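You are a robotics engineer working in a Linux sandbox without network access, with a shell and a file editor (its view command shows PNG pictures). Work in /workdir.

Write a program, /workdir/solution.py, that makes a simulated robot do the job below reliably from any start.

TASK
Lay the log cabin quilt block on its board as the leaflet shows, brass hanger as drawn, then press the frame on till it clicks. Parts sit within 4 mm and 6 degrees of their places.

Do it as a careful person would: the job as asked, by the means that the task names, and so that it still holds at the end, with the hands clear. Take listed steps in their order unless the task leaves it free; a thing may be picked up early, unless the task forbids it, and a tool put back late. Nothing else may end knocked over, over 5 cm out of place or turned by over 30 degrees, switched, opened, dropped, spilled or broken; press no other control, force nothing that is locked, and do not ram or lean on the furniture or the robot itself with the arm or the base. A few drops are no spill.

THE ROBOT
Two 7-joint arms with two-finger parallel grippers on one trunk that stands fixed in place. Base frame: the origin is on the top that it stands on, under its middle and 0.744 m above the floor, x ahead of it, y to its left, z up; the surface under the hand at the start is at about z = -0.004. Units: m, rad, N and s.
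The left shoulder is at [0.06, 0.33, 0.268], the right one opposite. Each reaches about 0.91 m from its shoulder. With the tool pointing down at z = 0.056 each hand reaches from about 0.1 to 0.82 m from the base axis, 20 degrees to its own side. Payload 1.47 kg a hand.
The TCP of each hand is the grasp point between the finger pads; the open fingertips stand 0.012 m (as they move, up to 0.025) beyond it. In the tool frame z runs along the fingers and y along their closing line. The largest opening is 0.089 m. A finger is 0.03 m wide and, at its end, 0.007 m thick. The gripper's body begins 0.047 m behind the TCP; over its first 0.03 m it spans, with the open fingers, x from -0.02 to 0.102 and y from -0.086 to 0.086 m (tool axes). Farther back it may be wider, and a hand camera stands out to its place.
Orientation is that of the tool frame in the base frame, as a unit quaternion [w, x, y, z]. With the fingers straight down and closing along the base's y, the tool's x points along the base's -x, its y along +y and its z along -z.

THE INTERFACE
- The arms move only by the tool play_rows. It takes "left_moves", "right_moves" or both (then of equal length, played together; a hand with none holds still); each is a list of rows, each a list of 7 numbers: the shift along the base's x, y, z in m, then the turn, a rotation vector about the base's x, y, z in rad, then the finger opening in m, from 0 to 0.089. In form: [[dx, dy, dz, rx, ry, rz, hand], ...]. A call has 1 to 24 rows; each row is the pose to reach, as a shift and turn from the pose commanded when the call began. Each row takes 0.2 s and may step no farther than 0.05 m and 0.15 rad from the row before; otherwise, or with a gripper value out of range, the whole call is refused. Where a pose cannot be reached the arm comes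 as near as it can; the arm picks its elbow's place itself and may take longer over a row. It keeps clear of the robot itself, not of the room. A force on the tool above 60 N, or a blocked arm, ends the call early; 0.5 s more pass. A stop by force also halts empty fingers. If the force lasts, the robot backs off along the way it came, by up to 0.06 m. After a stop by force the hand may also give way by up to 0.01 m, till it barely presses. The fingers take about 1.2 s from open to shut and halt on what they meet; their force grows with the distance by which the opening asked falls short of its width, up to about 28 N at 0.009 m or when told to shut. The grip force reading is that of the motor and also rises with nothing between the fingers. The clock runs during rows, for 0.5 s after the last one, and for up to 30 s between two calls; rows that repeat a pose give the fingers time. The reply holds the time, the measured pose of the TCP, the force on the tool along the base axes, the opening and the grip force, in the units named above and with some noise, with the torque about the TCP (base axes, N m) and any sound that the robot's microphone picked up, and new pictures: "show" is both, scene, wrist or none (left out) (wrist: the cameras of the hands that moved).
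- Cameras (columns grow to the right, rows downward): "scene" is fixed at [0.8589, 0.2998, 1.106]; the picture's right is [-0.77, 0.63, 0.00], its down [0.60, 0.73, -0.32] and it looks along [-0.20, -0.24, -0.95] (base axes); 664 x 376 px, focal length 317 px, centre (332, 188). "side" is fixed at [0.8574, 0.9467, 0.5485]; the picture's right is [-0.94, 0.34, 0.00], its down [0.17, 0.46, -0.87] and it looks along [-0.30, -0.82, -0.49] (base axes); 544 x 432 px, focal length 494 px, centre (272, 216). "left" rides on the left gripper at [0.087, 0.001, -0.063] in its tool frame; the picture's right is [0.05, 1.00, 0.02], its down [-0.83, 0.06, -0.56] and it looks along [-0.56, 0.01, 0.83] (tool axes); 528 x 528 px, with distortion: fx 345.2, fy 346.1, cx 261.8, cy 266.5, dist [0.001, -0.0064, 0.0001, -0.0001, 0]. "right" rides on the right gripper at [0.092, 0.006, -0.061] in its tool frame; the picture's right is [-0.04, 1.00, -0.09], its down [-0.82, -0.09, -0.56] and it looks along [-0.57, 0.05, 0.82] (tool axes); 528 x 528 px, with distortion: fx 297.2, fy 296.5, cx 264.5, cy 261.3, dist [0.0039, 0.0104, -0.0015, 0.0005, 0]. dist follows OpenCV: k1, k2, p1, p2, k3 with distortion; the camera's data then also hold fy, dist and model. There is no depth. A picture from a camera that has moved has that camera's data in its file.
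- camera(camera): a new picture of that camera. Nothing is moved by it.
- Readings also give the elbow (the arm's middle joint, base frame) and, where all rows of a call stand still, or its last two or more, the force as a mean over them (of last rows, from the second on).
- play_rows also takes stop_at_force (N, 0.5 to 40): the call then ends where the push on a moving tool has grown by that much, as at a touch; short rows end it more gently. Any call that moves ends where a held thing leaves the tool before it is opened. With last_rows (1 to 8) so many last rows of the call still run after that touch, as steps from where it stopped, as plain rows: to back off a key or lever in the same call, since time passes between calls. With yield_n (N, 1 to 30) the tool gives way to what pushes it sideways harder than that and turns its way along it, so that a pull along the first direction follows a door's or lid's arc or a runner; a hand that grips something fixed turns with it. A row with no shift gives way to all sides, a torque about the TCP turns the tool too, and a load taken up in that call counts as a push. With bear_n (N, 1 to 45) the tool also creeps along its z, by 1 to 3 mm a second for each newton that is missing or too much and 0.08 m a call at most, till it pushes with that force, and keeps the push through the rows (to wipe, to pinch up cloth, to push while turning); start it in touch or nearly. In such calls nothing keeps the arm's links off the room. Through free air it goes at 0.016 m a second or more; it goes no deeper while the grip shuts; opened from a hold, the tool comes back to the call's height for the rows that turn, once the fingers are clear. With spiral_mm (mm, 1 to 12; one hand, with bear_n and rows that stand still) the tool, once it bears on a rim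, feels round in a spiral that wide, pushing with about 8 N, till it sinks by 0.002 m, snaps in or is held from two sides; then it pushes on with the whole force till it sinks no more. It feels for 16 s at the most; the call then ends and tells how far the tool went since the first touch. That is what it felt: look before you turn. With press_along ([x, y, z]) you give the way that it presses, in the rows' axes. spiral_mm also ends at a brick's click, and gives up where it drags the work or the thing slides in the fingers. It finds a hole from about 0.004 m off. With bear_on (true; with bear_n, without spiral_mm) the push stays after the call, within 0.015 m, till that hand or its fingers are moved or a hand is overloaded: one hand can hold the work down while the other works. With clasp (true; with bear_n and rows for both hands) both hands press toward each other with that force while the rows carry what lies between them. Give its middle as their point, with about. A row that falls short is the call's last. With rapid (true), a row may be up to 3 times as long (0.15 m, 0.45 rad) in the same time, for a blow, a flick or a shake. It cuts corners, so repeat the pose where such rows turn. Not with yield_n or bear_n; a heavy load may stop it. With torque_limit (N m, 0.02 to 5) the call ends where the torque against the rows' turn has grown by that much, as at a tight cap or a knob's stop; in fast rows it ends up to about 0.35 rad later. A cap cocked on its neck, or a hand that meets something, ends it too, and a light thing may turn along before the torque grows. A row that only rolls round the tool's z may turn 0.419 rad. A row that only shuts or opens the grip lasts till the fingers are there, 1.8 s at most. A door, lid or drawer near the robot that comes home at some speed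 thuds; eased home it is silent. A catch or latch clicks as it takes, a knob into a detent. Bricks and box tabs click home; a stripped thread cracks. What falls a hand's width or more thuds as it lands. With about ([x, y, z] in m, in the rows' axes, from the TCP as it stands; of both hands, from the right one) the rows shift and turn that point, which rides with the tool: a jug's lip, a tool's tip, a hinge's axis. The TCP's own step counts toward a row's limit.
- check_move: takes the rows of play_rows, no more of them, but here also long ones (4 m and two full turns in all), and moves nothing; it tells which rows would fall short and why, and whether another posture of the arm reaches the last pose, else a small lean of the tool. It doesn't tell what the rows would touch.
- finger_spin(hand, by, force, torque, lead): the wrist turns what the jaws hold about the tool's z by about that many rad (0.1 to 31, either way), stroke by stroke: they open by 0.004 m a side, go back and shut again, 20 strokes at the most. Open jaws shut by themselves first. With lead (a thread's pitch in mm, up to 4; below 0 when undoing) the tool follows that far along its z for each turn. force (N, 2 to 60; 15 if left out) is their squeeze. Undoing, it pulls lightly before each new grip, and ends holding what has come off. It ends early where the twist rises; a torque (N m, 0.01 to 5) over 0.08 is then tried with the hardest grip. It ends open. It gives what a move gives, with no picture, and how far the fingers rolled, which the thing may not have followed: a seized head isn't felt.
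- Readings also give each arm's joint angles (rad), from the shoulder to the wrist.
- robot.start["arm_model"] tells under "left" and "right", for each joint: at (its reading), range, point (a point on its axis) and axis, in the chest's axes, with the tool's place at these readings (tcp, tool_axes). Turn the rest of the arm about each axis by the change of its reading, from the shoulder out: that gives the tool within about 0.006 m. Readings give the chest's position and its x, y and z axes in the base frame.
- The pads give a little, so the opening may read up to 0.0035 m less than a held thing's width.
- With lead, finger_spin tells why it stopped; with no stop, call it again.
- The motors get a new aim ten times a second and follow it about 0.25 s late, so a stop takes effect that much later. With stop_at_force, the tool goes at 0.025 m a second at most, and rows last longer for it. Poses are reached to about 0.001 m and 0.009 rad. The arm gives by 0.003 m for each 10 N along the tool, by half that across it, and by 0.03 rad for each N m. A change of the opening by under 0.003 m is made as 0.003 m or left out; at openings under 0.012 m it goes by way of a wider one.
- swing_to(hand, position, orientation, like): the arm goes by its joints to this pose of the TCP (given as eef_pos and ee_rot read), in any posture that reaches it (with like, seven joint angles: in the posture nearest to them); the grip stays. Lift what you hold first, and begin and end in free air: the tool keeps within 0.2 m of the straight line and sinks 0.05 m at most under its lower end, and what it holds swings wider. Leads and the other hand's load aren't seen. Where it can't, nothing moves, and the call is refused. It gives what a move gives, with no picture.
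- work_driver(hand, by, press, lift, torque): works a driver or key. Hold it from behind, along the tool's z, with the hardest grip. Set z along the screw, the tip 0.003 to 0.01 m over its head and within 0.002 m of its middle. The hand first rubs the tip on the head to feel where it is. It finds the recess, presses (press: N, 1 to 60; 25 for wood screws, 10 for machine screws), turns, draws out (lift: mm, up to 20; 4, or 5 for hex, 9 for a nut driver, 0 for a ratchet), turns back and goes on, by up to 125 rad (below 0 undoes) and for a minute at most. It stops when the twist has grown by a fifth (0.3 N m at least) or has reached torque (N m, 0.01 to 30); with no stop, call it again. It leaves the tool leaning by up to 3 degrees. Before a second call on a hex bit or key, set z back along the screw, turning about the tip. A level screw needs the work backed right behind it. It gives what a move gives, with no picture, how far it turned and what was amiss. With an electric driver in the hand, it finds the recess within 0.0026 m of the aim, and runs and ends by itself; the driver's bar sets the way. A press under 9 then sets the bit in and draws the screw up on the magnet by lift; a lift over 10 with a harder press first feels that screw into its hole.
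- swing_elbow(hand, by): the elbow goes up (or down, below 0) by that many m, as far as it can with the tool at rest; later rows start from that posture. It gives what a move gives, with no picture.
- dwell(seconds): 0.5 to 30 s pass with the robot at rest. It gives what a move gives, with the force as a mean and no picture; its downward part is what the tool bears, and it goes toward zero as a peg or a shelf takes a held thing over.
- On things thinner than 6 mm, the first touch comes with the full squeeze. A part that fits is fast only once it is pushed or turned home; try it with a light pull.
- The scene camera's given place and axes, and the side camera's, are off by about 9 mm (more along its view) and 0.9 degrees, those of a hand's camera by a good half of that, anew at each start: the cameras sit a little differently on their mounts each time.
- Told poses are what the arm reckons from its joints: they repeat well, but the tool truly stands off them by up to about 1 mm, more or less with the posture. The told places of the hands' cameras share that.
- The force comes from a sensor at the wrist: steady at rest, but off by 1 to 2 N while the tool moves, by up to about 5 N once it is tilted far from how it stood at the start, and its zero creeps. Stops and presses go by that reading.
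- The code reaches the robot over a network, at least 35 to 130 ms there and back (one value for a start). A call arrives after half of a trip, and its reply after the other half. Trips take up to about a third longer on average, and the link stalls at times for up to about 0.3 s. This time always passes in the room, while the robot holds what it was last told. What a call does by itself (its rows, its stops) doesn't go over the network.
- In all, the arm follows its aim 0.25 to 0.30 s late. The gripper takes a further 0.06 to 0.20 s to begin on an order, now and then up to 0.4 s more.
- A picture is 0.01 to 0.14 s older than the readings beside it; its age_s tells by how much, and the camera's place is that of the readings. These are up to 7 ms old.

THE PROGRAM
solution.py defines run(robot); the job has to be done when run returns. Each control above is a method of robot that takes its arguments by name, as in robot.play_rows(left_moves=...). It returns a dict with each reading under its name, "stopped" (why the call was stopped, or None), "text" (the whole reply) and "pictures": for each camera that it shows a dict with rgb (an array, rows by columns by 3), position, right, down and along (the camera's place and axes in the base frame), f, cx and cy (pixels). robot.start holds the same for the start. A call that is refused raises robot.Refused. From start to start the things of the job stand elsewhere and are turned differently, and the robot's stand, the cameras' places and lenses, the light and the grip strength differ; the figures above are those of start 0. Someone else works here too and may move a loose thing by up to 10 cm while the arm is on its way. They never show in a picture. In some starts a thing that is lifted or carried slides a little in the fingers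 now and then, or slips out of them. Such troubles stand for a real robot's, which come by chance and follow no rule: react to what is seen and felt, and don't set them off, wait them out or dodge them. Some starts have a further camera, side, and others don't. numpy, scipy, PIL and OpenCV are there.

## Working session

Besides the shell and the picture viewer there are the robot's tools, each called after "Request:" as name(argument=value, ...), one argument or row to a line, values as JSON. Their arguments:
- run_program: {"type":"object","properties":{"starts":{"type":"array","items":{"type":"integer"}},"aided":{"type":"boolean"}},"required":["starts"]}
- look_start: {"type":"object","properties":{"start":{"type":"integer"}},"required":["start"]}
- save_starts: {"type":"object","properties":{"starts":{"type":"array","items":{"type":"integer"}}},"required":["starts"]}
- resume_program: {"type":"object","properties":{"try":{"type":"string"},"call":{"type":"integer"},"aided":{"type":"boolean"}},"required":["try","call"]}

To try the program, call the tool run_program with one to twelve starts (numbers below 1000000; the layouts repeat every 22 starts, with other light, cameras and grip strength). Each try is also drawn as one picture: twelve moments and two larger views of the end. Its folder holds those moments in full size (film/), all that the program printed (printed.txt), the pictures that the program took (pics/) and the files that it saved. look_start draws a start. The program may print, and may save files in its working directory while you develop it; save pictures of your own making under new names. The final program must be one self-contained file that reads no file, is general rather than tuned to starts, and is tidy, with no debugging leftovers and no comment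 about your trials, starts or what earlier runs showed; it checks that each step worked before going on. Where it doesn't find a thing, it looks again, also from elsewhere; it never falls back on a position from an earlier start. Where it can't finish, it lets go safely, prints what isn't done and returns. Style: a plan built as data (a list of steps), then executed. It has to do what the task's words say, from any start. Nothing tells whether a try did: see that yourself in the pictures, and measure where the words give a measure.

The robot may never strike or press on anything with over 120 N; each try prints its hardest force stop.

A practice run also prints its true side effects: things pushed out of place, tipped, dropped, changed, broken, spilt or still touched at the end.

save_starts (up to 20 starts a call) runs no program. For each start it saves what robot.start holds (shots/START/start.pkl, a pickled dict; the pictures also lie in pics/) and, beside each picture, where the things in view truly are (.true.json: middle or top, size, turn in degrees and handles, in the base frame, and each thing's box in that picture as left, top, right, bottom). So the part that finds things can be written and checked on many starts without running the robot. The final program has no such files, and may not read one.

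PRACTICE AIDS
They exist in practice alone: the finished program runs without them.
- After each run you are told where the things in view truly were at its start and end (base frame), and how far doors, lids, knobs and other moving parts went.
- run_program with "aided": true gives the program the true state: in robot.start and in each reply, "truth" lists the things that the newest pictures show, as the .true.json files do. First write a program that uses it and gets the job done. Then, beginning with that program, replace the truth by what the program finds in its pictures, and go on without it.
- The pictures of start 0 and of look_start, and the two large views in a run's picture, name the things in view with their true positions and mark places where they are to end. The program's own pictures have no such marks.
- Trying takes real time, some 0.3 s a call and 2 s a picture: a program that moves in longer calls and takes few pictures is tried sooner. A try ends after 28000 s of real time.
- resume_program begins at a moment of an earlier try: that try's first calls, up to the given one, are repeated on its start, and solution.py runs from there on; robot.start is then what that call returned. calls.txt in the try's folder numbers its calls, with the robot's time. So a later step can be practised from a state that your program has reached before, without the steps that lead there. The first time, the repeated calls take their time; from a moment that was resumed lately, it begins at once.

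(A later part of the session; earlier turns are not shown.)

```bash
cd /workdir && sed -n 1,370p src/e_job.py
```

```text
# ---------------------------------------------------------------- the job

HOVER = 0.008
GRIP_DEPTH = 0.0075
CARRY = 0.045
SQUEEZE = 0.007
# A part goes in this far clear of its neighbours, and is then moved this far past touching them.
STAND_OFF, NUDGE = 0.004, 0.0015
DIP = 0.0035
# Where a piece lands on a neighbour, it is tried again by so much to the side.
FEEL_ROUND = 0.0011 * np.array([0 * X, X + Y, -X - Y, X - Y, Y - X, 2 * X, -2 * X, 2 * Y, -2 * Y])
# An end that rubs on its way down jams, so it backs off from its wall by one of these shares of its slack.
END_GAPS = np.array([1.0, 1.7, 0.2, 1.35, 0.6])
# Rolled by this angle, a strip that lay on its side falls flat.
TIP_OVER = 0.85
RAKE = 0.3
# The reach that an arm must have to spare to pick a thing up, and to work it into its seat.
TO_PICK, TO_SEAT = 0.02, 0.033
TRIES = 12

Grip = namedtuple("Grip", "point width")


def name(thing):
    return thing if isinstance(thing, str) else f"{thing.colour} {thing.length} x {thing.width} piece"


def require(condition, complaint):
    if not condition:
        raise Trouble(complaint)


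def grip_on(body):
    """Where a body is gripped from above, across its y: a piece at its middle, the frame at a bar's."""
    if body.thing == "frame":
        return Grip(body.world([0, BAR, FRAME_TOP]), (PLATE - WINDOW) * body.scale)
    return Grip(body.world(Z * THICK / 2), 2 * half_size(body.thing)[1] * body.scale)


def quarter_turns(body):
    return [replace(body, axes=body.axes @ turned(Z * k * np.pi / 2)) for k in range(4)]


def facing(body, yaw):
    """The body turned by quarters to come nearest to a yaw."""
    return min(quarter_turns(body), key=lambda turn: abs(wrap(turn.yaw - yaw)))


def tilted(body, pivot, turn, shift):
    """The pose of a body or tool that is turned about a point and then shifted."""
    spin = turned(turn)
    return Pose(pivot + spin @ (body.position - pivot) + shift, spin @ body.axes)


def along_sight(view, body, z):
    """The body, moved along the view's line of sight to a height."""
    sight = view.eye - body.position
    return replace(body, position=body.position + sight * (z - body.position[2]) / sight[2])


def shows_fabric(view, body):
    print("     fabric", tint_misfit(body.thing, top_tints(view, body).mean(0)).round(1))  # DEV
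    return tint_misfit(body.thing, top_tints(view, body).mean(0)) < 6


def plainness(view, body, share):
    """How plainly a view shows a body, of whose outline this share lies on edges."""
    return share + (0.1 if body.thing == "frame" else 2 * clearness(view, body))


class Bench:
    """Finds the things on the table and keeps track of them."""

    def __init__(self, robot):
        self.robot = robot
        self.arms = [Arm(robot, side) for side in ("left", "right")]
        self.failures = 0
        self.surveys = 0
        self.overview = {}
        self.board = None
        self.board_lost = False
        self.work_area = None
        self.first_seen = {}
        self.loose = {}
        self.laid = []

    @property
    def scale(self):
        return self.board.scale

    @property
    def table(self):
        return self.board.position[2]

    def tray_top(self, position):
        """The place at the height of a piece's top in a tray."""
        return at_height(position, self.table + TRAY_FLOOR + THICK * self.scale)

    def seat(self, thing):
        """Where a thing belongs; a piece lies snug against its outer neighbour."""
        if thing == "frame":
            return replace(self.board, thing=thing, position=self.board.world(Z * FLOOR))
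        pitch, out = CELL - PLAY, np.array(thing.out)
        middle = [thing.x * pitch, thing.y * pitch, FLOOR + THICK / 2] + out * (POCKET - 4 * pitch)
        return Body(thing, self.board.world(middle), self.board.axes @ turned(Z * out[0] * np.pi / 2), self.scale)

    def block_boxes(self, margin, but=None):
        return [box for piece in self.laid if piece != but for box in self.seat(piece).boxes(margin)]

    def use(self, arm):
        """Work with this arm from now on, with the other one out of its way."""
        for other in self.arms:
            if other is not arm:
                other.park()
        self.arm = arm
        return arm

    def arm_for(self, place, seat=None):
        """The arm that best reaches a place, if possible one that can also work at a seat."""
        def merit(arm):
            if seat is not None and self.can_seat(arm, seat) and arm.spare_reach(place) > TO_PICK:
                return 1 + min(arm.spare_reach(place) - TO_PICK, arm.spare_reach(seat) - TO_SEAT)
            return arm.spare_reach(place)

        return max(self.arms, key=merit)

    def can_seat(self, arm, seat):
        return arm.spare_reach(seat) > TO_SEAT or arm is self.arm_for(seat)

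    def look_around(self, place):
        return self.arm.look_at(place, self.arm.bearing(place), 0.32, slant=0.55)

    def survey(self):
        """Picture the whole table with both hand cameras, from other places each time."""
        bearings = np.array([0.6, -0.1, -0.8]) + 0.3 * np.sin(2 * self.surveys)
        self.surveys += 1
        self.overview = {arm: self.use(arm).sweep(bearings) for arm in self.arms}

    # ---- the board

    def find_board(self):
        self.survey()
        score, board = max((spot_square(view, "board", at_height(view.eye, 0.0), 0.35)
                            for views in self.overview.values() for view in views), key=lambda found: found[0])
        print("board", score, board.position)  # DEV
        require(score > 0.3, "no board is in sight")
        self.measure_board(self.arm_for(board.position), board.position, feel=True)

    def match_cameras(self):
        if self.failures:
            self.refind_board()
        self.measure_board(next(arm for arm in self.arms if not arm.mount.any()), self.board.position, feel=False)

    def measure_board(self, arm, centre, feel):
        """Find the board's place and size, and the error of the camera's mount, from views all round."""
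        self.use(arm)
        views, boards, height = [], [], centre[2]
        for twist, above, aside in [(1.5, 0.30, 0), (2.3, 0.22, 0.03), (0.5, 0.17, -0.03),
                                    (-0.7, 0.28, 0.06), (-1.5, 0.19, 0), (-2.3, 0.28, -0.06)]:
            yaw = arm.bearing(centre) + twist
            if min(other.radius(centre + 0.13 * turned(Z * yaw)[:, 0]) for other in self.arms) < 0.2:
                continue
            view = arm.look_at(centre, yaw, above, aside=aside)
            board = search(view, spot_square(view, "board", centre, 0.12)[1], 0.012, 0.05, 0.1, 5)
            board, share = refine(view, search(view, board, 0.003, 0.01, 0.02, 3), ANYHOW)
            print("cal", board.position, round(board.scale, 3), round(share, 2))  # DEV
            if share > 0.5:
                views.append(view)
                boards.append(board)
                centre = at_height(board.position, height)
        require(len(views) >= 3, "the board's edges don't show")
        if feel:
            floor = arm.feel_top(centre + Z * FLOOR, arm.bearing(centre), 0.025)
            require(floor is not None, "the board wasn't felt")
            height = floor - FLOOR * boards[0].scale
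        mount, board, error = calibrate(views, boards, height)
        print("mount", mount, board.position, board.scale, error)  # DEV
        require(error < 0.6, "the pictures of the board disagree")
        board = turned_to_hanger(views, board)
        require(board, "the hanger doesn't show")
        arm.mount, self.board = mount, board
        for view in self.overview[arm]:
            view.remount(mount)

    def follow_board(self, view, guesses=(), screens=()):
        """Bring the board's place up to date."""
        known, fits = self.board, []
        for self.board in [*guesses, known]:
            fits.append(refine(view, self.board, LEVEL, (6, 3, 2), [*screens, *self.block_boxes(0.002)]))
        board, share = max(fits, key=lambda fit: fit[1])
        print("   board", [round(f[1], 2) for f in fits], known.local(board.position)[:2] * 1e3, round(wrap(board.yaw - known.yaw), 4))  # DEV
        self.board_lost = share < 0.4
        require(not self.board_lost, "the board isn't where it was")
        self.board = board

    def look_at_board(self):
        view = self.arm.look_at(self.board.position, self.arm.easy_yaw(self.board.position, self.arm.yaw), 0.2)
        self.follow_board(view, [search(view, self.board, 0.008, 0.04, screens=self.block_boxes(0.002))])
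        return view

    def refind_board(self):
        """Find the board after it has been moved: by its first piece if that is laid."""
        self.use(self.arm_for(self.board.position))
        view = self.look_around(self.board.position)
        if self.laid:
            seat = self.seat(self.laid[0])
            found = Overhead(view, grip_on(seat).point, 0.2).spot(seat.thing, self.scale)
            guesses = [self.board.relative_to(seat).carried_by(facing(body, seat.yaw)) for _, body in found]
        else:
            guesses = [facing(spot_square(view, "board", self.board.position, 0.13, self.scale)[1], self.board.yaw)]
        guesses = [replace(guess, position=at_height(guess.position, self.table)) for guess in guesses]
        self.follow_board(view, [search(view, guess, 0.006, 0.04) for guess in guesses])
        if not self.laid:
            self.board = turned_to_hanger([view], self.board) or self.board

    # ---- the loose parts

    def overheads(self):
        return [Overhead(view, self.tray_top(arm.polar(0.5, arm.bearing(view.eye), 0.0)), 0.36)
                for arm, views in self.overview.items() for view in views]

    def is_known(self, view, body):
        """Whether a sighting is only the board, or a laid piece of the same fabric."""
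        if body.thing == "frame":
            return "frame" not in self.loose and norm(body.position - self.board.position) < 0.1
        return any((abs(seat.local(along_sight(view, body, seat.position[2]).position)[:2]) < [0.025, 0.008]).all()
                   and abs(wrap(body.yaw - seat.yaw, np.pi)) < 0.3
                   for seat in map(self.seat, self.laid) if seat.thing.colour == body.thing.colour)

    def sightings(self, overheads, thing):
        """Where the pictures show a loose thing, the clearest first, as (clearness, body)."""
        found = []
        for overhead in overheads:
            found += [(score, body) for score, body in overhead.spot(thing, self.scale)
                      if score > 0.2 and not self.is_known(overhead.view, body)]
            if any(score > 0.9 for score, _ in found):
                break
        return sorted(found, key=lambda sighting: -sighting[0])

    def find_parts(self):
        if self.failures:
            self.survey()
        overheads = self.overheads()
        for thing in [*PIECES, "frame"]:
            for _, body in self.sightings(overheads, thing)[:1]:
                print(name(thing), round(_, 2), body.position)  # DEV
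                self.loose[thing] = body
        require(self.loose, "no parts are in sight")
        self.first_seen = dict(self.loose)
        corners = self.board.world(list(product((PLATE, -PLATE), (PLATE, -PLATE), [0])))
        self.work_area = Delaunay(np.r_[corners, [body.position for body in self.loose.values()]][:, :2])

    def guesses(self, thing):
        """Places to look for a thing: where it was, what shows round there, and what a new survey shows."""
        if thing in self.loose:
            yield self.loose[thing]
            place = self.tray_top(self.loose[thing].position)
            yield from (body for _, body in self.sightings([Overhead(self.look_around(place), place, 0.22)], thing)[:2])
        self.survey()
        yield from (body for _, body in self.sightings(self.overheads(), thing)[:3])

    def close_look(self, guess):
        """Look along a thing with the arm that is to take it. Returns the view, the clearness and the body."""
        arm = self.use(self.arm_for(guess.position, self.seat(guess.thing).position))
        place = self.tray_top(guess.position)
        yaw = arm.easy_yaw(place, guess.yaw + 0.5 * np.sin(2 * self.failures))
        view = arm.look_at(place, yaw, 0.25 if guess.thing == "frame" else 0.2, slant=0.5)
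        found = self.sightings((Overhead(view, place + Z * up, 0.13) for up in (0, 0.012, 0.024)), guess.thing)
        for score, body in found[:1]: print("   close", arm.side, round(score, 2), body.position, (body.position - guess.position) * 1e3)  # DEV
        return view, *(found[0] if found else (0.0, guess))

    def locate(self, thing):
        """Find a loose thing from close by and by touch."""
        for guess in self.guesses(thing):
            view, score, body = self.close_look(guess)
            if norm((body.position - guess.position)[:2]) > 0.03:
                view, score, body = self.close_look(body)
            if score > 0.6 - 0.05 * self.failures:
                return self.felt(view, body)
            # Part way in its seat, a piece doesn't stand out from a neighbour of the same fabric.
            at_seat = thing != "frame" and norm(guess.position - self.seat(thing).position) < 0.02
            if at_seat and shows_fabric(view, guess):
                return self.felt(view, guess)
        raise Trouble(f"the {name(thing)} wasn't found")

    def felt(self, view, body):
        """A sighted body, at the height at which its top is felt."""
        body = self.turned_for_grip(body)
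        point = grip_on(body).point
        top = self.arm.feel_top(at_height(point, self.table + 0.04), self.arm.easy_yaw(point, body.yaw), 0.03)
        require(top is not None, "nothing was felt there")
        print("   top", round((top - point[2]) * 1e3, 2), round((top - self.table - THICK * self.scale) * 1e3, 2))  # DEV
        return along_sight(view, body, body.position[2] + top - point[2])

    def turned_for_grip(self, body):
        """Of the turns that leave a body looking the same, the one whose grip suits the arm best."""
        arm, seat = self.arm, self.seat(body.thing)
        if body.thing == "frame":
            return max(quarter_turns(body), key=lambda frame: min(
                arm.spare_reach(grip_on(place).point) for place in (frame, facing(seat, frame.yaw))))
        return replace(body, axes=turned(Z * arm.easy_yaw(body.position, body.yaw, np.pi / body.thing.width)))

    def free_spot(self, body):
        """A bare place for a piece beside the board, in reach of this arm and of the one that is to lay it."""
        seat, half, step = self.seat(body.thing).position, half_size(body.thing) * self.scale, 0.002
        arms = self.arm, self.arm if self.can_seat(self.arm, seat) else self.arm_for(seat)
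        centre = self.board.position + 0.175 * np.sign(self.arm.shoulder[1]) * Y
        view = self.look_around(centre)
        taken = [box for other in (self.board, body, *self.loose.values()) for box in other.boxes(0.002)]
        footprint = np.ones(np.ceil(2 * (half[1::-1] + [0.013, 0.01]) / step).astype(int))
        best = (1.0, None)
        for yaw in np.arange(0, np.pi, np.pi / 12):
            grid = plan_grid(centre, 0.25, step, yaw)
            plan = tint(cv2.GaussianBlur(view.sample(view.project(grid)), (0, 0), 1.5))
            busy = np.where(view.sees(grid, taken), norm(np.dstack(np.gradient(plan, axis=(0, 1)))), 1.0)
            cost = cv2.dilate(busy, footprint, borderValue=1.0) + 0.1 * norm(grid - centre)
            spare = np.min([arm.spare_reach(grid) for arm in arms], 0)
            cost[(spare < TO_PICK + 0.01) | (self.work_area.find_simplex(grid[..., :2]) < 0)] = 1.0
            if cost.min() < best[0]:
                best = cost.min(), Pose(grid.reshape(-1, 3)[cost.argmin()], turned(Z * yaw))
        print("   spot", round(best[0], 3), best[1] and (best[1].position, round(heading(best[1].axes[:, 0]), 2)))  # DEV
        require(best[1], "there is no bare place to set it down")
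        return best[1]


class Job(Bench):
    """Handles the parts."""

    def __init__(self, robot):
        super().__init__(robot)
        self.home = None
        self.as_gripped = None
        self.going_in = None

    # ---- picking up and putting down

    def lies_flat(self, body):
        underside = body.position[2] - (0 if body.thing == "frame" else THICK * self.scale / 2)
        return underside < self.table + TRAY_FLOOR + 0.002

    def fetch(self, thing):
        """Get a thing squarely into a hand that reaches its seat, setting it down on the way if need be."""
        on_side = False
        for _ in range(4):
            body = self.loose[thing] = self.locate(thing)
            if thing == "frame":
                ready = self.lies_flat(body) or self.failures > TRIES // 2
                self.home = body if ready else self.first_seen.get(thing, body)
            else:
                ready = self.lies_flat(body) and self.can_seat(self.arm, self.seat(thing).position)
                self.home = body if ready and not on_side else self.free_spot(body)
            self.pick_up(body)
            on_side = self.held_on_side()
            if ready and not on_side:
                return
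            self.put_down()
        raise Trouble("it doesn't come to lie where it can be taken")

    def pick_up(self, body):
        arm, grip, flat = self.arm, grip_on(body), self.lies_flat(body)
        opening, yaw = grip.width + (0.006 if flat else 0.014), arm.easy_yaw(grip.point, body.yaw)
        arm.hover(grip.point + Z * HOVER, yaw, opening)
        view = arm.look()
        before = body  # DEV
        fits = [refine(view, guess, LEVEL) for guess in (body, search(view, body, 0.008, 0.02 if flat else 0.1))]
        body, share = max(fits, key=lambda fit: plainness(view, *fit))
        print("   hover", round(share, 2), round(plainness(view, body, share), 2), before.local(body.position) * 1e3, round(wrap(body.yaw - before.yaw), 4))  # DEV
```

```bash
cd /workdir && sed -n 370,720p src/e_job.py; cat src/dev.py; cat tro.sh
```

```text
        print("   hover", round(share, 2), round(plainness(view, body, share), 2), before.local(body.position) * 1e3, round(wrap(body.yaw - before.yaw), 4))  # DEV
        lenient = body.thing != "frame" and (not flat or self.failures > 2)
        require(plainness(view, body, share) > 0.4 or lenient and shows_fabric(view, body),
                "it isn't under the fingers")
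        grip = grip_on(body)
        arm.move(arm.tips_at(grip.point + Z * HOVER, yaw + wrap(body.yaw - yaw, np.pi), opening), rest=1)
        arm.lower(HOVER + GRIP_DEPTH + (0 if flat else 0.004))
        if arm.tip_corners()[:, 2].mean() > grip.point[2] - 0.005:
            self.make_room(body)
            raise Trouble("the fingers had no room beside it")
        arm.set_fingers(grip.width - SQUEEZE)
        print("   gap", arm.gap, round(grip.width, 4), round((grip.point[2] - arm.tip_corners()[:, 2].mean()) * 1e3, 1))  # DEV
        if not -(0.002 if body.thing == "frame" else 0.005) < arm.gap - grip.width < (0.002 if flat else 0.005):
            arm.set_fingers(opening)
            raise Trouble("the fingers didn't close on its width")
        # The pads turn the thing square to themselves and centre it.
        across = arm.pose.axes[:, 1] * np.sign(arm.pose.axes[:, 1] @ body.axes[:, 1])
        squared = tilted(body, grip.point, np.cross(body.axes[:, 1], across),
                         across * (across @ (arm.pose.position - grip.point)))
        view = arm.look()
        before = replace(body, **squared._asdict())  # DEV
        body, _ = refine(view, replace(body, **squared._asdict()), IN_GRIP)
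        print("   held", round(_, 2), before.local(body.position) * 1e3, rotvec(before.axes.T @ body.axes), body.relative_to(arm.pose).position * 1e3)  # DEV
        arm.held, self.as_gripped = body.relative_to(arm.pose), (view, body)
        arm.shift(Z * CARRY, pace=0.015)

    def check_grip(self, view):
        before, body = self.as_gripped
        require(slip(before, view, body) < 2.5, "it slid in the fingers")

    def held_on_side(self):
        return self.arm.gap < grip_on(self.arm.held).width - 0.002

    def let_go(self):
        """Note that the held thing now lies loose under the hand."""
        body, self.arm.held = self.arm.load, None
        self.loose[body.thing] = replace(body, axes=turned(Z * body.yaw))

    def release(self):
        """Open and draw the fingers off; level from a tipped strip, so that it falls after them."""
        arm = self.arm
        back = -0.025 * arm.aim.axes[:, 2] * [1, 1, 0.2 if self.held_on_side() else 1]
        self.let_go()
        arm.set_fingers(arm.gap + 0.005)
        arm.shift(back, pace=0.01)

    def carry_home(self):
        arm, body, home, self.home = self.arm, self.arm.load, self.home, None
        yaw = heading(home.axes[:, 0])
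        yaw = body.yaw + wrap(yaw - body.yaw, np.pi / 2) if body.thing == "frame" else arm.easy_yaw(home.position, yaw)
        above = Pose(at_height(home.position, max(body.position[2], self.table + FLOOR + CARRY)), turned(Z * yaw))
        arm.shift(Z * (above.position[2] - body.position[2]), pace=0.015)
        arm.move(arm.holding_at(above), pace=0.03, rest=1)
        if self.held_on_side():
            rolled = [arm.holding_at(tilted(above, above.position, roll * above.axes[:, 0], 0))
                      for roll in (TIP_OVER, -TIP_OVER)]
            inward, outward = sorted(rolled, key=arm.stretch)
            print("   tip", arm.stretch(inward), arm.stretch(outward))  # DEV
            arm.move(outward if arm.stretch(outward) < 0.97 else inward, rest=1)

    def put_down(self):
        """Set the held thing down flat at its home; if the way there has failed once, right where it is."""
        arm = self.arm
        if self.home:
            self.carry_home()
        arm.lower(arm.load.position[2] - self.table + 0.003)
        print("   put", arm.load.position - Z * self.table)  # DEV
        self.release()

    def make_room(self, body):
        """Slide a thing away from what a finger has landed on: by its side, or every third time by its top."""
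        arm, grip = self.arm, grip_on(body)
        away, yaw = -unit(at_height(arm.resting_side(), 0.0)), arm.easy_yaw(grip.point, body.yaw)
        print("   room", away)  # DEV
        if self.failures % 3 == 2:
            require(arm.feel_top(grip.point, yaw, HOVER) is not None, "nothing was felt there")
            arm.drag(0.022 * away, -0.011 * away)
            return
        # With the hand leaning, a fingertip edges a higher neighbour back and dips into the gap.
        opening, above = grip.width + 0.007, grip.point + 0.009 * away + Z * 0.02
        upright = arm.tips_at(above, yaw, opening)
        arm.lift(upright.position[2])
        arm.move(tilted(upright, above - away * opening / 2, RAKE * np.cross(Z, away), 0), opening=opening, rest=2)
        for down, sideways in (0.0185, -0.009), (0.0045, 0.014):
            arm.lower(down)
            arm.push(sideways * away)
        arm.shift(Z * 0.02)

    def recover(self):
        """Get the hands off the work, and put back what is held."""
        arm = self.arm
        if arm.held and arm.gap < grip_on(arm.load).width - 0.005:
            self.let_go()
        for hand in self.arms:
            if hand.pose.position[2] < HIGH - 0.05:
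                hand.back_off()
        if arm.held:
            self.put_down()

    def start_over(self):
        self.recover()
        if self.board_lost:
            self.refind_board()

    # ---- the block

    def draw_board_near(self):
        """If a seat lies at the very end of both arms' reach, draw the board a little nearer by its rim."""
        seats = [self.seat(piece).position for piece in PIECES]
        if all(self.arm_for(seat).spare_reach(seat) > TO_SEAT for seat in seats):
            return
        arm, side = self.use(self.arm_for(self.board.position)), facing(self.board, np.pi / 2)
        inside = side.world([0, POCKET - PAD_THICK - 0.006, FLOOR + 0.003 + HOVER])
        if not self.failures and arm.feel_top(inside, arm.easy_yaw(inside, side.yaw), HOVER) is None:
            arm.push(0.032 * side.axes[:, 1])
            arm.push(-STAND_OFF * side.axes[:, 1])
        self.refind_board()

    def lay(self, piece):
        print("LAY", name(piece))  # DEV
        if self.going_in != piece:
            self.fetch(piece)
            if not self.insert(piece):
                self.put_down()
                self.tighten_block()
                raise Trouble("it didn't go in")
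            self.going_in = piece
        laid = self.settle(piece) and (self.looks_laid(self.look_at_board(), piece)
                                       or self.settle(piece) and shows_fabric(self.look_at_board(), self.seat(piece)))
        self.going_in = None
        require(laid, "it doesn't lie in its place")
        self.laid.append(piece)
        del self.loose[piece]

    def insert(self, piece):
        """Put the held piece in: one end first, against the wall there, then down and outward. Returns if it went."""
        arm, half = self.arm, half_size(piece) * self.scale
        yaw = arm.easy_yaw(self.seat(piece).position, self.seat(piece).yaw, np.pi / piece.width)
        wall = (THICK if self.laid else RIM_TOP - FLOOR) * self.scale
        slack = (POCKET - (8 - piece.length) * (CELL - PLAY) / 2) * self.scale - half[0]
        dipped, slope = wall - DIP, min(DIP / half[0], 0.09)
        outward = self.board.axes @ piece.out
        forward, aside = np.cross(Z, outward), np.zeros(3)

        def over_seat(height, ahead, out=-STAND_OFF, tilt=0.0):
            seat = facing(self.seat(piece), yaw)
            return arm.holding_at(tilted(seat, seat.position + forward * half[0] - Z * half[2], -tilt * outward,
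                                         height * Z + ahead * forward + out * outward + aside))

        middle = self.seat(piece).position
        inward = -min(norm(self.board.local(middle)[:2]), arm.spare_reach(middle) / 2)
        for height, out in (CARRY - FLOOR, inward), (wall + 0.012, -STAND_OFF):
            arm.move(over_seat(height, slack - STAND_OFF, out, slope), pace=0.03, rest=1)
            view = arm.look()
            self.check_grip(view)
            self.follow_board(view, screens=arm.load.boxes(0.002))
        for aside in FEEL_ROUND @ self.board.axes.T:
            arm.move(over_seat(wall + 0.004, slack - STAND_OFF, tilt=slope))
            if not arm.lower(0.004 + DIP):
                break
            print("   stuck", aside * 1e3)  # DEV
            arm.push(Z * 0.003)
        else:
            return False
        arm.push((STAND_OFF + NUDGE) * forward)
        touching = (arm.pose.position - over_seat(dipped, 0.0, tilt=slope).position) @ forward
        print("   pushed", arm.read("ft_force"), round((touching - slack) * 1e3, 2))  # DEV
        # Beside another piece, the outer finger lands on that before the held one reaches the floor.
        by_rim = piece in PIECES[:4]
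        deep = DIP if by_rim else tip_length(arm.gap) + half[2] - arm.held.position[2] + 0.0015
        height = wall
        for ahead in touching - END_GAPS * min(slack, 0.0014):
            start, tilt = (height + 0.0015, 0.0) if height < dipped else (dipped, slope)
            arm.move(over_seat(start, ahead, tilt=tilt), pace=0.002, stop_at_force=FIRM)
            arm.move(over_seat(start, ahead), over_seat(-0.003, ahead), pace=0.0015, stop_at_force=TOUCH)
            height = arm.load.position[2] - self.seat(piece).position[2]
            print("   down", round(height * 1e3, 2), arm.read("ft_force"), arm.read("torque"), round((arm.aim.position - arm.pose.position) @ forward * 1e3, 2))  # DEV
            if height < deep:
                break
        if height > (RIM_TOP - FLOOR if by_rim else THICK) * self.scale - 0.002:
            return False
        arm.push(Z * 0.001)
        arm.push((STAND_OFF + NUDGE) * outward)
        self.release()
        return True

    def settle(self, piece):
        """Feel whether a piece lies flat in its seat; if so, slide it snug against its outer neighbour."""
        seat, outward = self.seat(piece), self.board.axes @ piece.out
        point = grip_on(seat).point - 0.002 * outward
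        top = self.arm.feel_top(point, self.arm.easy_yaw(point, seat.yaw, np.pi / piece.width), THICK)
        print("   felt", top and round((top - point[2]) * 1e3, 2))  # DEV
        flat = top is not None and abs(top - point[2]) < 0.002
        if flat:
            self.arm.drag(STAND_OFF * outward)
        return flat

    def looks_laid(self, view, piece):
        """Whether the view shows a piece well within 4 mm and 6 degrees of its seat."""
        seat = self.seat(piece)
        body, share = refine(view, seat, LEVEL, screens=self.block_boxes(-0.001, piece) + self.board.boxes(-0.001))
        print("   laid", round(share, 2), seat.local(body.position)[:2] * 1e3, round(wrap(body.yaw - seat.yaw), 4))  # DEV
        return (share > 0.2 and (abs(seat.local(body.position)[:2]) < [0.003, 0.002]).all()
                and abs(wrap(body.yaw - seat.yaw)) < np.radians(4) and shows_fabric(view, body))

    def tighten_block(self):
        self.use(self.arm_for(self.board.position))
        for piece in self.laid[-4:]:
            self.look_at_board()
            self.settle(piece)

    def check_block(self):
        """Look the whole block over, and lay again what has been taken from it."""
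        self.refind_board()
        view = self.look_at_board()
        self.laid = [piece for piece in self.laid if self.looks_laid(view, piece) or self.settle(piece)]
        for piece in PIECES:
            if piece not in self.laid:
                self.lay(piece)

    # ---- the frame

    def set_frame(self):
        """Hook a far corner of the frame over the board's rim, draw it in, and let the frame down level."""
        print("LAY frame")  # DEV
        self.fetch("frame")
        arm, yaw = self.arm, self.arm.load.yaw
        rim, dip, slope, drawn_in = (RIM_TOP - FLOOR) * self.scale, 0.005, 0.04, -0.0018

        def over_seat(height, out, tilt=0.0):
            seat = facing(self.seat("frame"), yaw)
            corner = seat.axes @ (X - Y)
            return arm.holding_at(tilted(seat, seat.world(RIM_OUT * (X - Y)), tilt * np.cross(Z, corner),
                                         height * Z + out * corner))

        arm.move(over_seat(CARRY, 0.0), pace=0.02, rest=1)
        view = arm.look()
        frame, share = refine(view, arm.load, IN_GRIP, (5, 2))
        print("   carried", round(share, 2), arm.load.local(frame.position) * 1e3, rotvec(arm.load.axes.T @ frame.axes))  # DEV
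        require(share > 0.5, "it slid in the fingers")
        arm.held = frame.relative_to(arm.pose)
        self.board_lost = sum(shows_fabric(view, self.seat(piece)) for piece in PIECES[-5:]) < 3
        require(not self.board_lost, "the board isn't where it was")
        for hand in self.arms:
            hand.clicked = False
        arm.move(over_seat(rim + 0.012, STAND_OFF, slope), pace=0.01)
        require(not arm.lower(0.012 + dip), "its corner didn't go over the rim")
        arm.move(over_seat(rim - dip, drawn_in, slope), pace=0.001, stop_at_force=FIRM)
        print("   drawn", arm.read("ft_force"))  # DEV
        arm.move(over_seat(rim - dip, drawn_in), over_seat(0.0, drawn_in), pace=0.001, stop_at_force=TOUCH)
        print("   down", self.seat("frame").local(arm.load.position) * 1e3, arm.load.axes[2])  # DEV
        self.release()
        for side in quarter_turns(self.see_frame()):
            point = grip_on(side).point
            top = arm.feel_top(point, arm.easy_yaw(point, side.yaw), 0.02)
            print("   bar", top and round((top - point[2]) * 1e3, 2))  # DEV
            require(top is not None and abs(top - point[2]) < 0.004, "it doesn't sit round the rim")

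    def see_frame(self):
        """The frame on the board, at the height of its seat."""
        seat = self.seat("frame")
        view = self.arm.look_at(seat.position, self.arm.bearing(seat.position), 0.27, slant=0.5)
        guesses = seat, spot_square(view, "frame", seat.position, 0.12, self.scale)[1]
        frame, share = max((refine(view, search(view, guess, 0.008, 0.04), LEVEL) for guess in guesses),
                           key=lambda fit: fit[1])
        print("   frame", round(share, 2), seat.local(frame.position) * 1e3)  # DEV
        require(share > 0.3, "the frame doesn't show on the board")
        return frame

    def press_frame(self):
        """Press on two opposite sides at once, harder and harder till it clicks."""
        frame = self.see_frame()
        spots = [frame.world([x * BAR, y * BAR, FRAME_TOP]) for x, y in product((-1, 0, 1), repeat=2) if x or y]

        def merit(pair):
            spare = min(arm.spare_reach(spot) for arm, spot in zip(self.arms, pair))
            return min(spare, TO_SEAT) + 0.02 * unit(pair[0] - pair[1])[1]

        pair = sorted(zip(spots, spots[::-1]), key=merit, reverse=True)[self.failures % 2]
        for arm, spot, splay in zip(self.arms, pair, (0.2, -0.2)):
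            arm.hover(spot + Z * 0.012, heading(pair[0] - pair[1]) - np.pi / 2 + splay, 0.0)
        require(all(arm.lower(0.016) for arm in self.arms), "the frame wasn't felt")
        still = [[0.0] * 7] * 8
        for force in (5, 10, 16, 24, 34, 44):
            reply = self.robot.play_rows(left_moves=still, right_moves=still, bear_n=force)
            for arm in self.arms:
                arm.note(reply)
            print("   press", force, [(arm.read("ft_force"), (arm.tip_corners().mean(0) - spot) * 1e3) for arm, spot in zip(self.arms, pair)], reply.get("heard"))  # DEV
            if reply["stopped"] or any(arm.clicked for arm in self.arms):
                break
        self.recover()
        require(any(arm.clicked for arm in self.arms), "no click was heard")

    def withdraw(self):
        self.recover()
        for arm in self.arms:
            arm.park()


# ---------------------------------------------------------------- the plan

Step = namedtuple("Step", "what action arguments", defaults=[()])
WITHDRAW = Step("take the hands clear", Job.withdraw)
PLAN = [
    Step("find the board and its hanger", Job.find_board),
    Step("match the other hand's camera to the board", Job.match_cameras),
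    Step("find the parts", Job.find_parts),
    Step("bring the board within reach", Job.draw_board_near),
    *(Step(f"lay the {name(piece)}", Job.lay, (piece,)) for piece in PIECES),
    Step("check the block", Job.check_block),
    Step("set the frame on", Job.set_frame),
    Step("press the frame till it clicks", Job.press_frame),
    WITHDRAW,
]


def carry_out(job, step):
    """Try a step until it has worked. Returns whether it did."""
    for failures in range(TRIES):
        job.failures = failures
        try:
            if failures:
                job.start_over()
            step.action(job, *step.arguments)
            checkpoint(job)  # DEV
            return True
        except (Trouble, job.robot.Refused, ValueError, cv2.error) as trouble:
            print(f"Couldn't {step.what} yet: {trouble}")
    return False


def run(robot):
    job = Job(robot)
    for done, step in enumerate(PLAN):
        if skip(job, done): continue  # DEV
        if not carry_out(job, step):
            carry_out(job, WITHDRAW)
            print("Not done: " + "; ".join(left.what for left in PLAN[done:]))
            return
    print("The block is laid and the frame has clicked on.")

# ---- dev harness
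import pickle as _pk, time as _time, builtins as _bi
class _Rec:
    def __init__(s, robot):
        s._r=robot; s.start=robot.start; s.Refused=robot.Refused; s.log=[]; s.t=0; s.truth=robot.start.get('truth')
        s._add('start',{},robot.start)
    def _add(s,name,kw,r):
        q=dict(r)
        if q.get('pictures'):
            q['pictures']={c:{**p,'rgb':cv2.imencode('.png',p['rgb'],[cv2.IMWRITE_PNG_COMPRESSION,1])[1]} for c,p in q['pictures'].items()}
            s.truth=r.get('truth')
            for p in r['pictures'].values(): p['call']=len(s.log)
        s.t=r.get('time',s.t); s.log.append((name,kw,q))
    def __getattr__(s,name):
        f=getattr(s._r,name)
        def call(**kw):
            try: r=f(**kw)
            except s.Refused as e:
                s.log.append((name,kw,{'refused':str(e)})); raise
            s._add(name,kw,r); return r
        return call
_f=lambda b:(tuple(b.thing) if not isinstance(b.thing,str) else b.thing,b.position,b.axes,b.scale)
_g=lambda t:Body(t[0] if isinstance(t[0],str) else Piece(*t[0]),*t[1:])
_step=[0,0]
def checkpoint(job):
    _pk.dump(dict(board=_f(job.board),loose=[_f(b) for b in job.loose.values()],laid=len(job.laid),arms=[(a.mount,a.parked,a.opening,tuple(a.aim)) for a in job.arms],t=job.robot.t,step=_step[0],arm=job.arms.index(job.arm),area=job.work_area and job.work_area.points,pose=job.arm.pose.position),open(f'ck{len(job.robot.log)-1}.pkl','wb'))
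def restore(job,d):
    job.board=_g(d['board']); job.loose={b.thing:b for b in map(_g,d['loose'])}; job.laid=PIECES[:d['laid']]; job.arm=job.arms[d['arm']]
    job.first_seen=dict(job.loose)
    if d['area'] is not None: job.work_area=Delaunay(d['area'])
    for a,x in zip(job.arms,d['arms']): a.mount,a.parked,a.opening=x[:3]; a.aim=Pose(*x[3])
    _step[1]=d['step']+1
def resume(job):
    f=min(eval(open('/workdir/resume.txt').read()),key=lambda c:norm(np.concatenate([a.pose.position for a in job.arms])-c[1]))[0]; d=_pk.load(open('/workdir/runs/'+f,'rb'))
    print('resume',f); restore(job,d)
    for a in job.arms:
        if distance(a.aim,a.pose)>.004: a.aim=a.pose; a.parked=False
        a.opening=a.gap
    for a in job.arms: print('MOUNT',a.side,a.mount)
def skip(job,k):
    if k==0 and job.robot.t>5: resume(job)
    _step[0]=k; return k<_step[1]
_run=run
def run(robot):
    global print, refine
    rec=_Rec(robot); t0=_time.time()
    np.set_printoptions(precision=4,suppress=True,linewidth=200)
    print=lambda *a: _bi.print(f'[{len(rec.log)-1} {rec.t:.0f}s]',*a,file=open('dbg.txt','a'))
    fits=[]; _refine=refine
    def refine(view,body,*a,**k):
        b,q=_refine(view,body,*a,**k); fits.append((view.picture.get('call'),b.thing if isinstance(b.thing,str) else tuple(b.thing),b.position,b.axes,b.scale,q,body.position,body.axes)); return b,q
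    try: _run(rec)
    except Trouble as e: print('TROUBLE',e)
    finally:
        _pk.dump(fits,open('fits.pkl','wb')); _pk.dump(rec.log,open('log.pkl','wb')); _bi.print('MB',__import__('resource').getrusage(0).ru_maxrss//1024,'real',round(_time.time()-t0),open('dbg.txt').read().count('Couldn'),open('dbg.txt').read().split('\n')[-2][:70])
for r in runs/$1_*; do echo == $r; grep -E "Couldn" $r/dbg.txt | sed -e "s/Couldn't //; s/ piece yet//; s/lay the //; s/; the commanded.*//" | cut -c1-200; done | uniq -c -f2 | cut -c6-150
```

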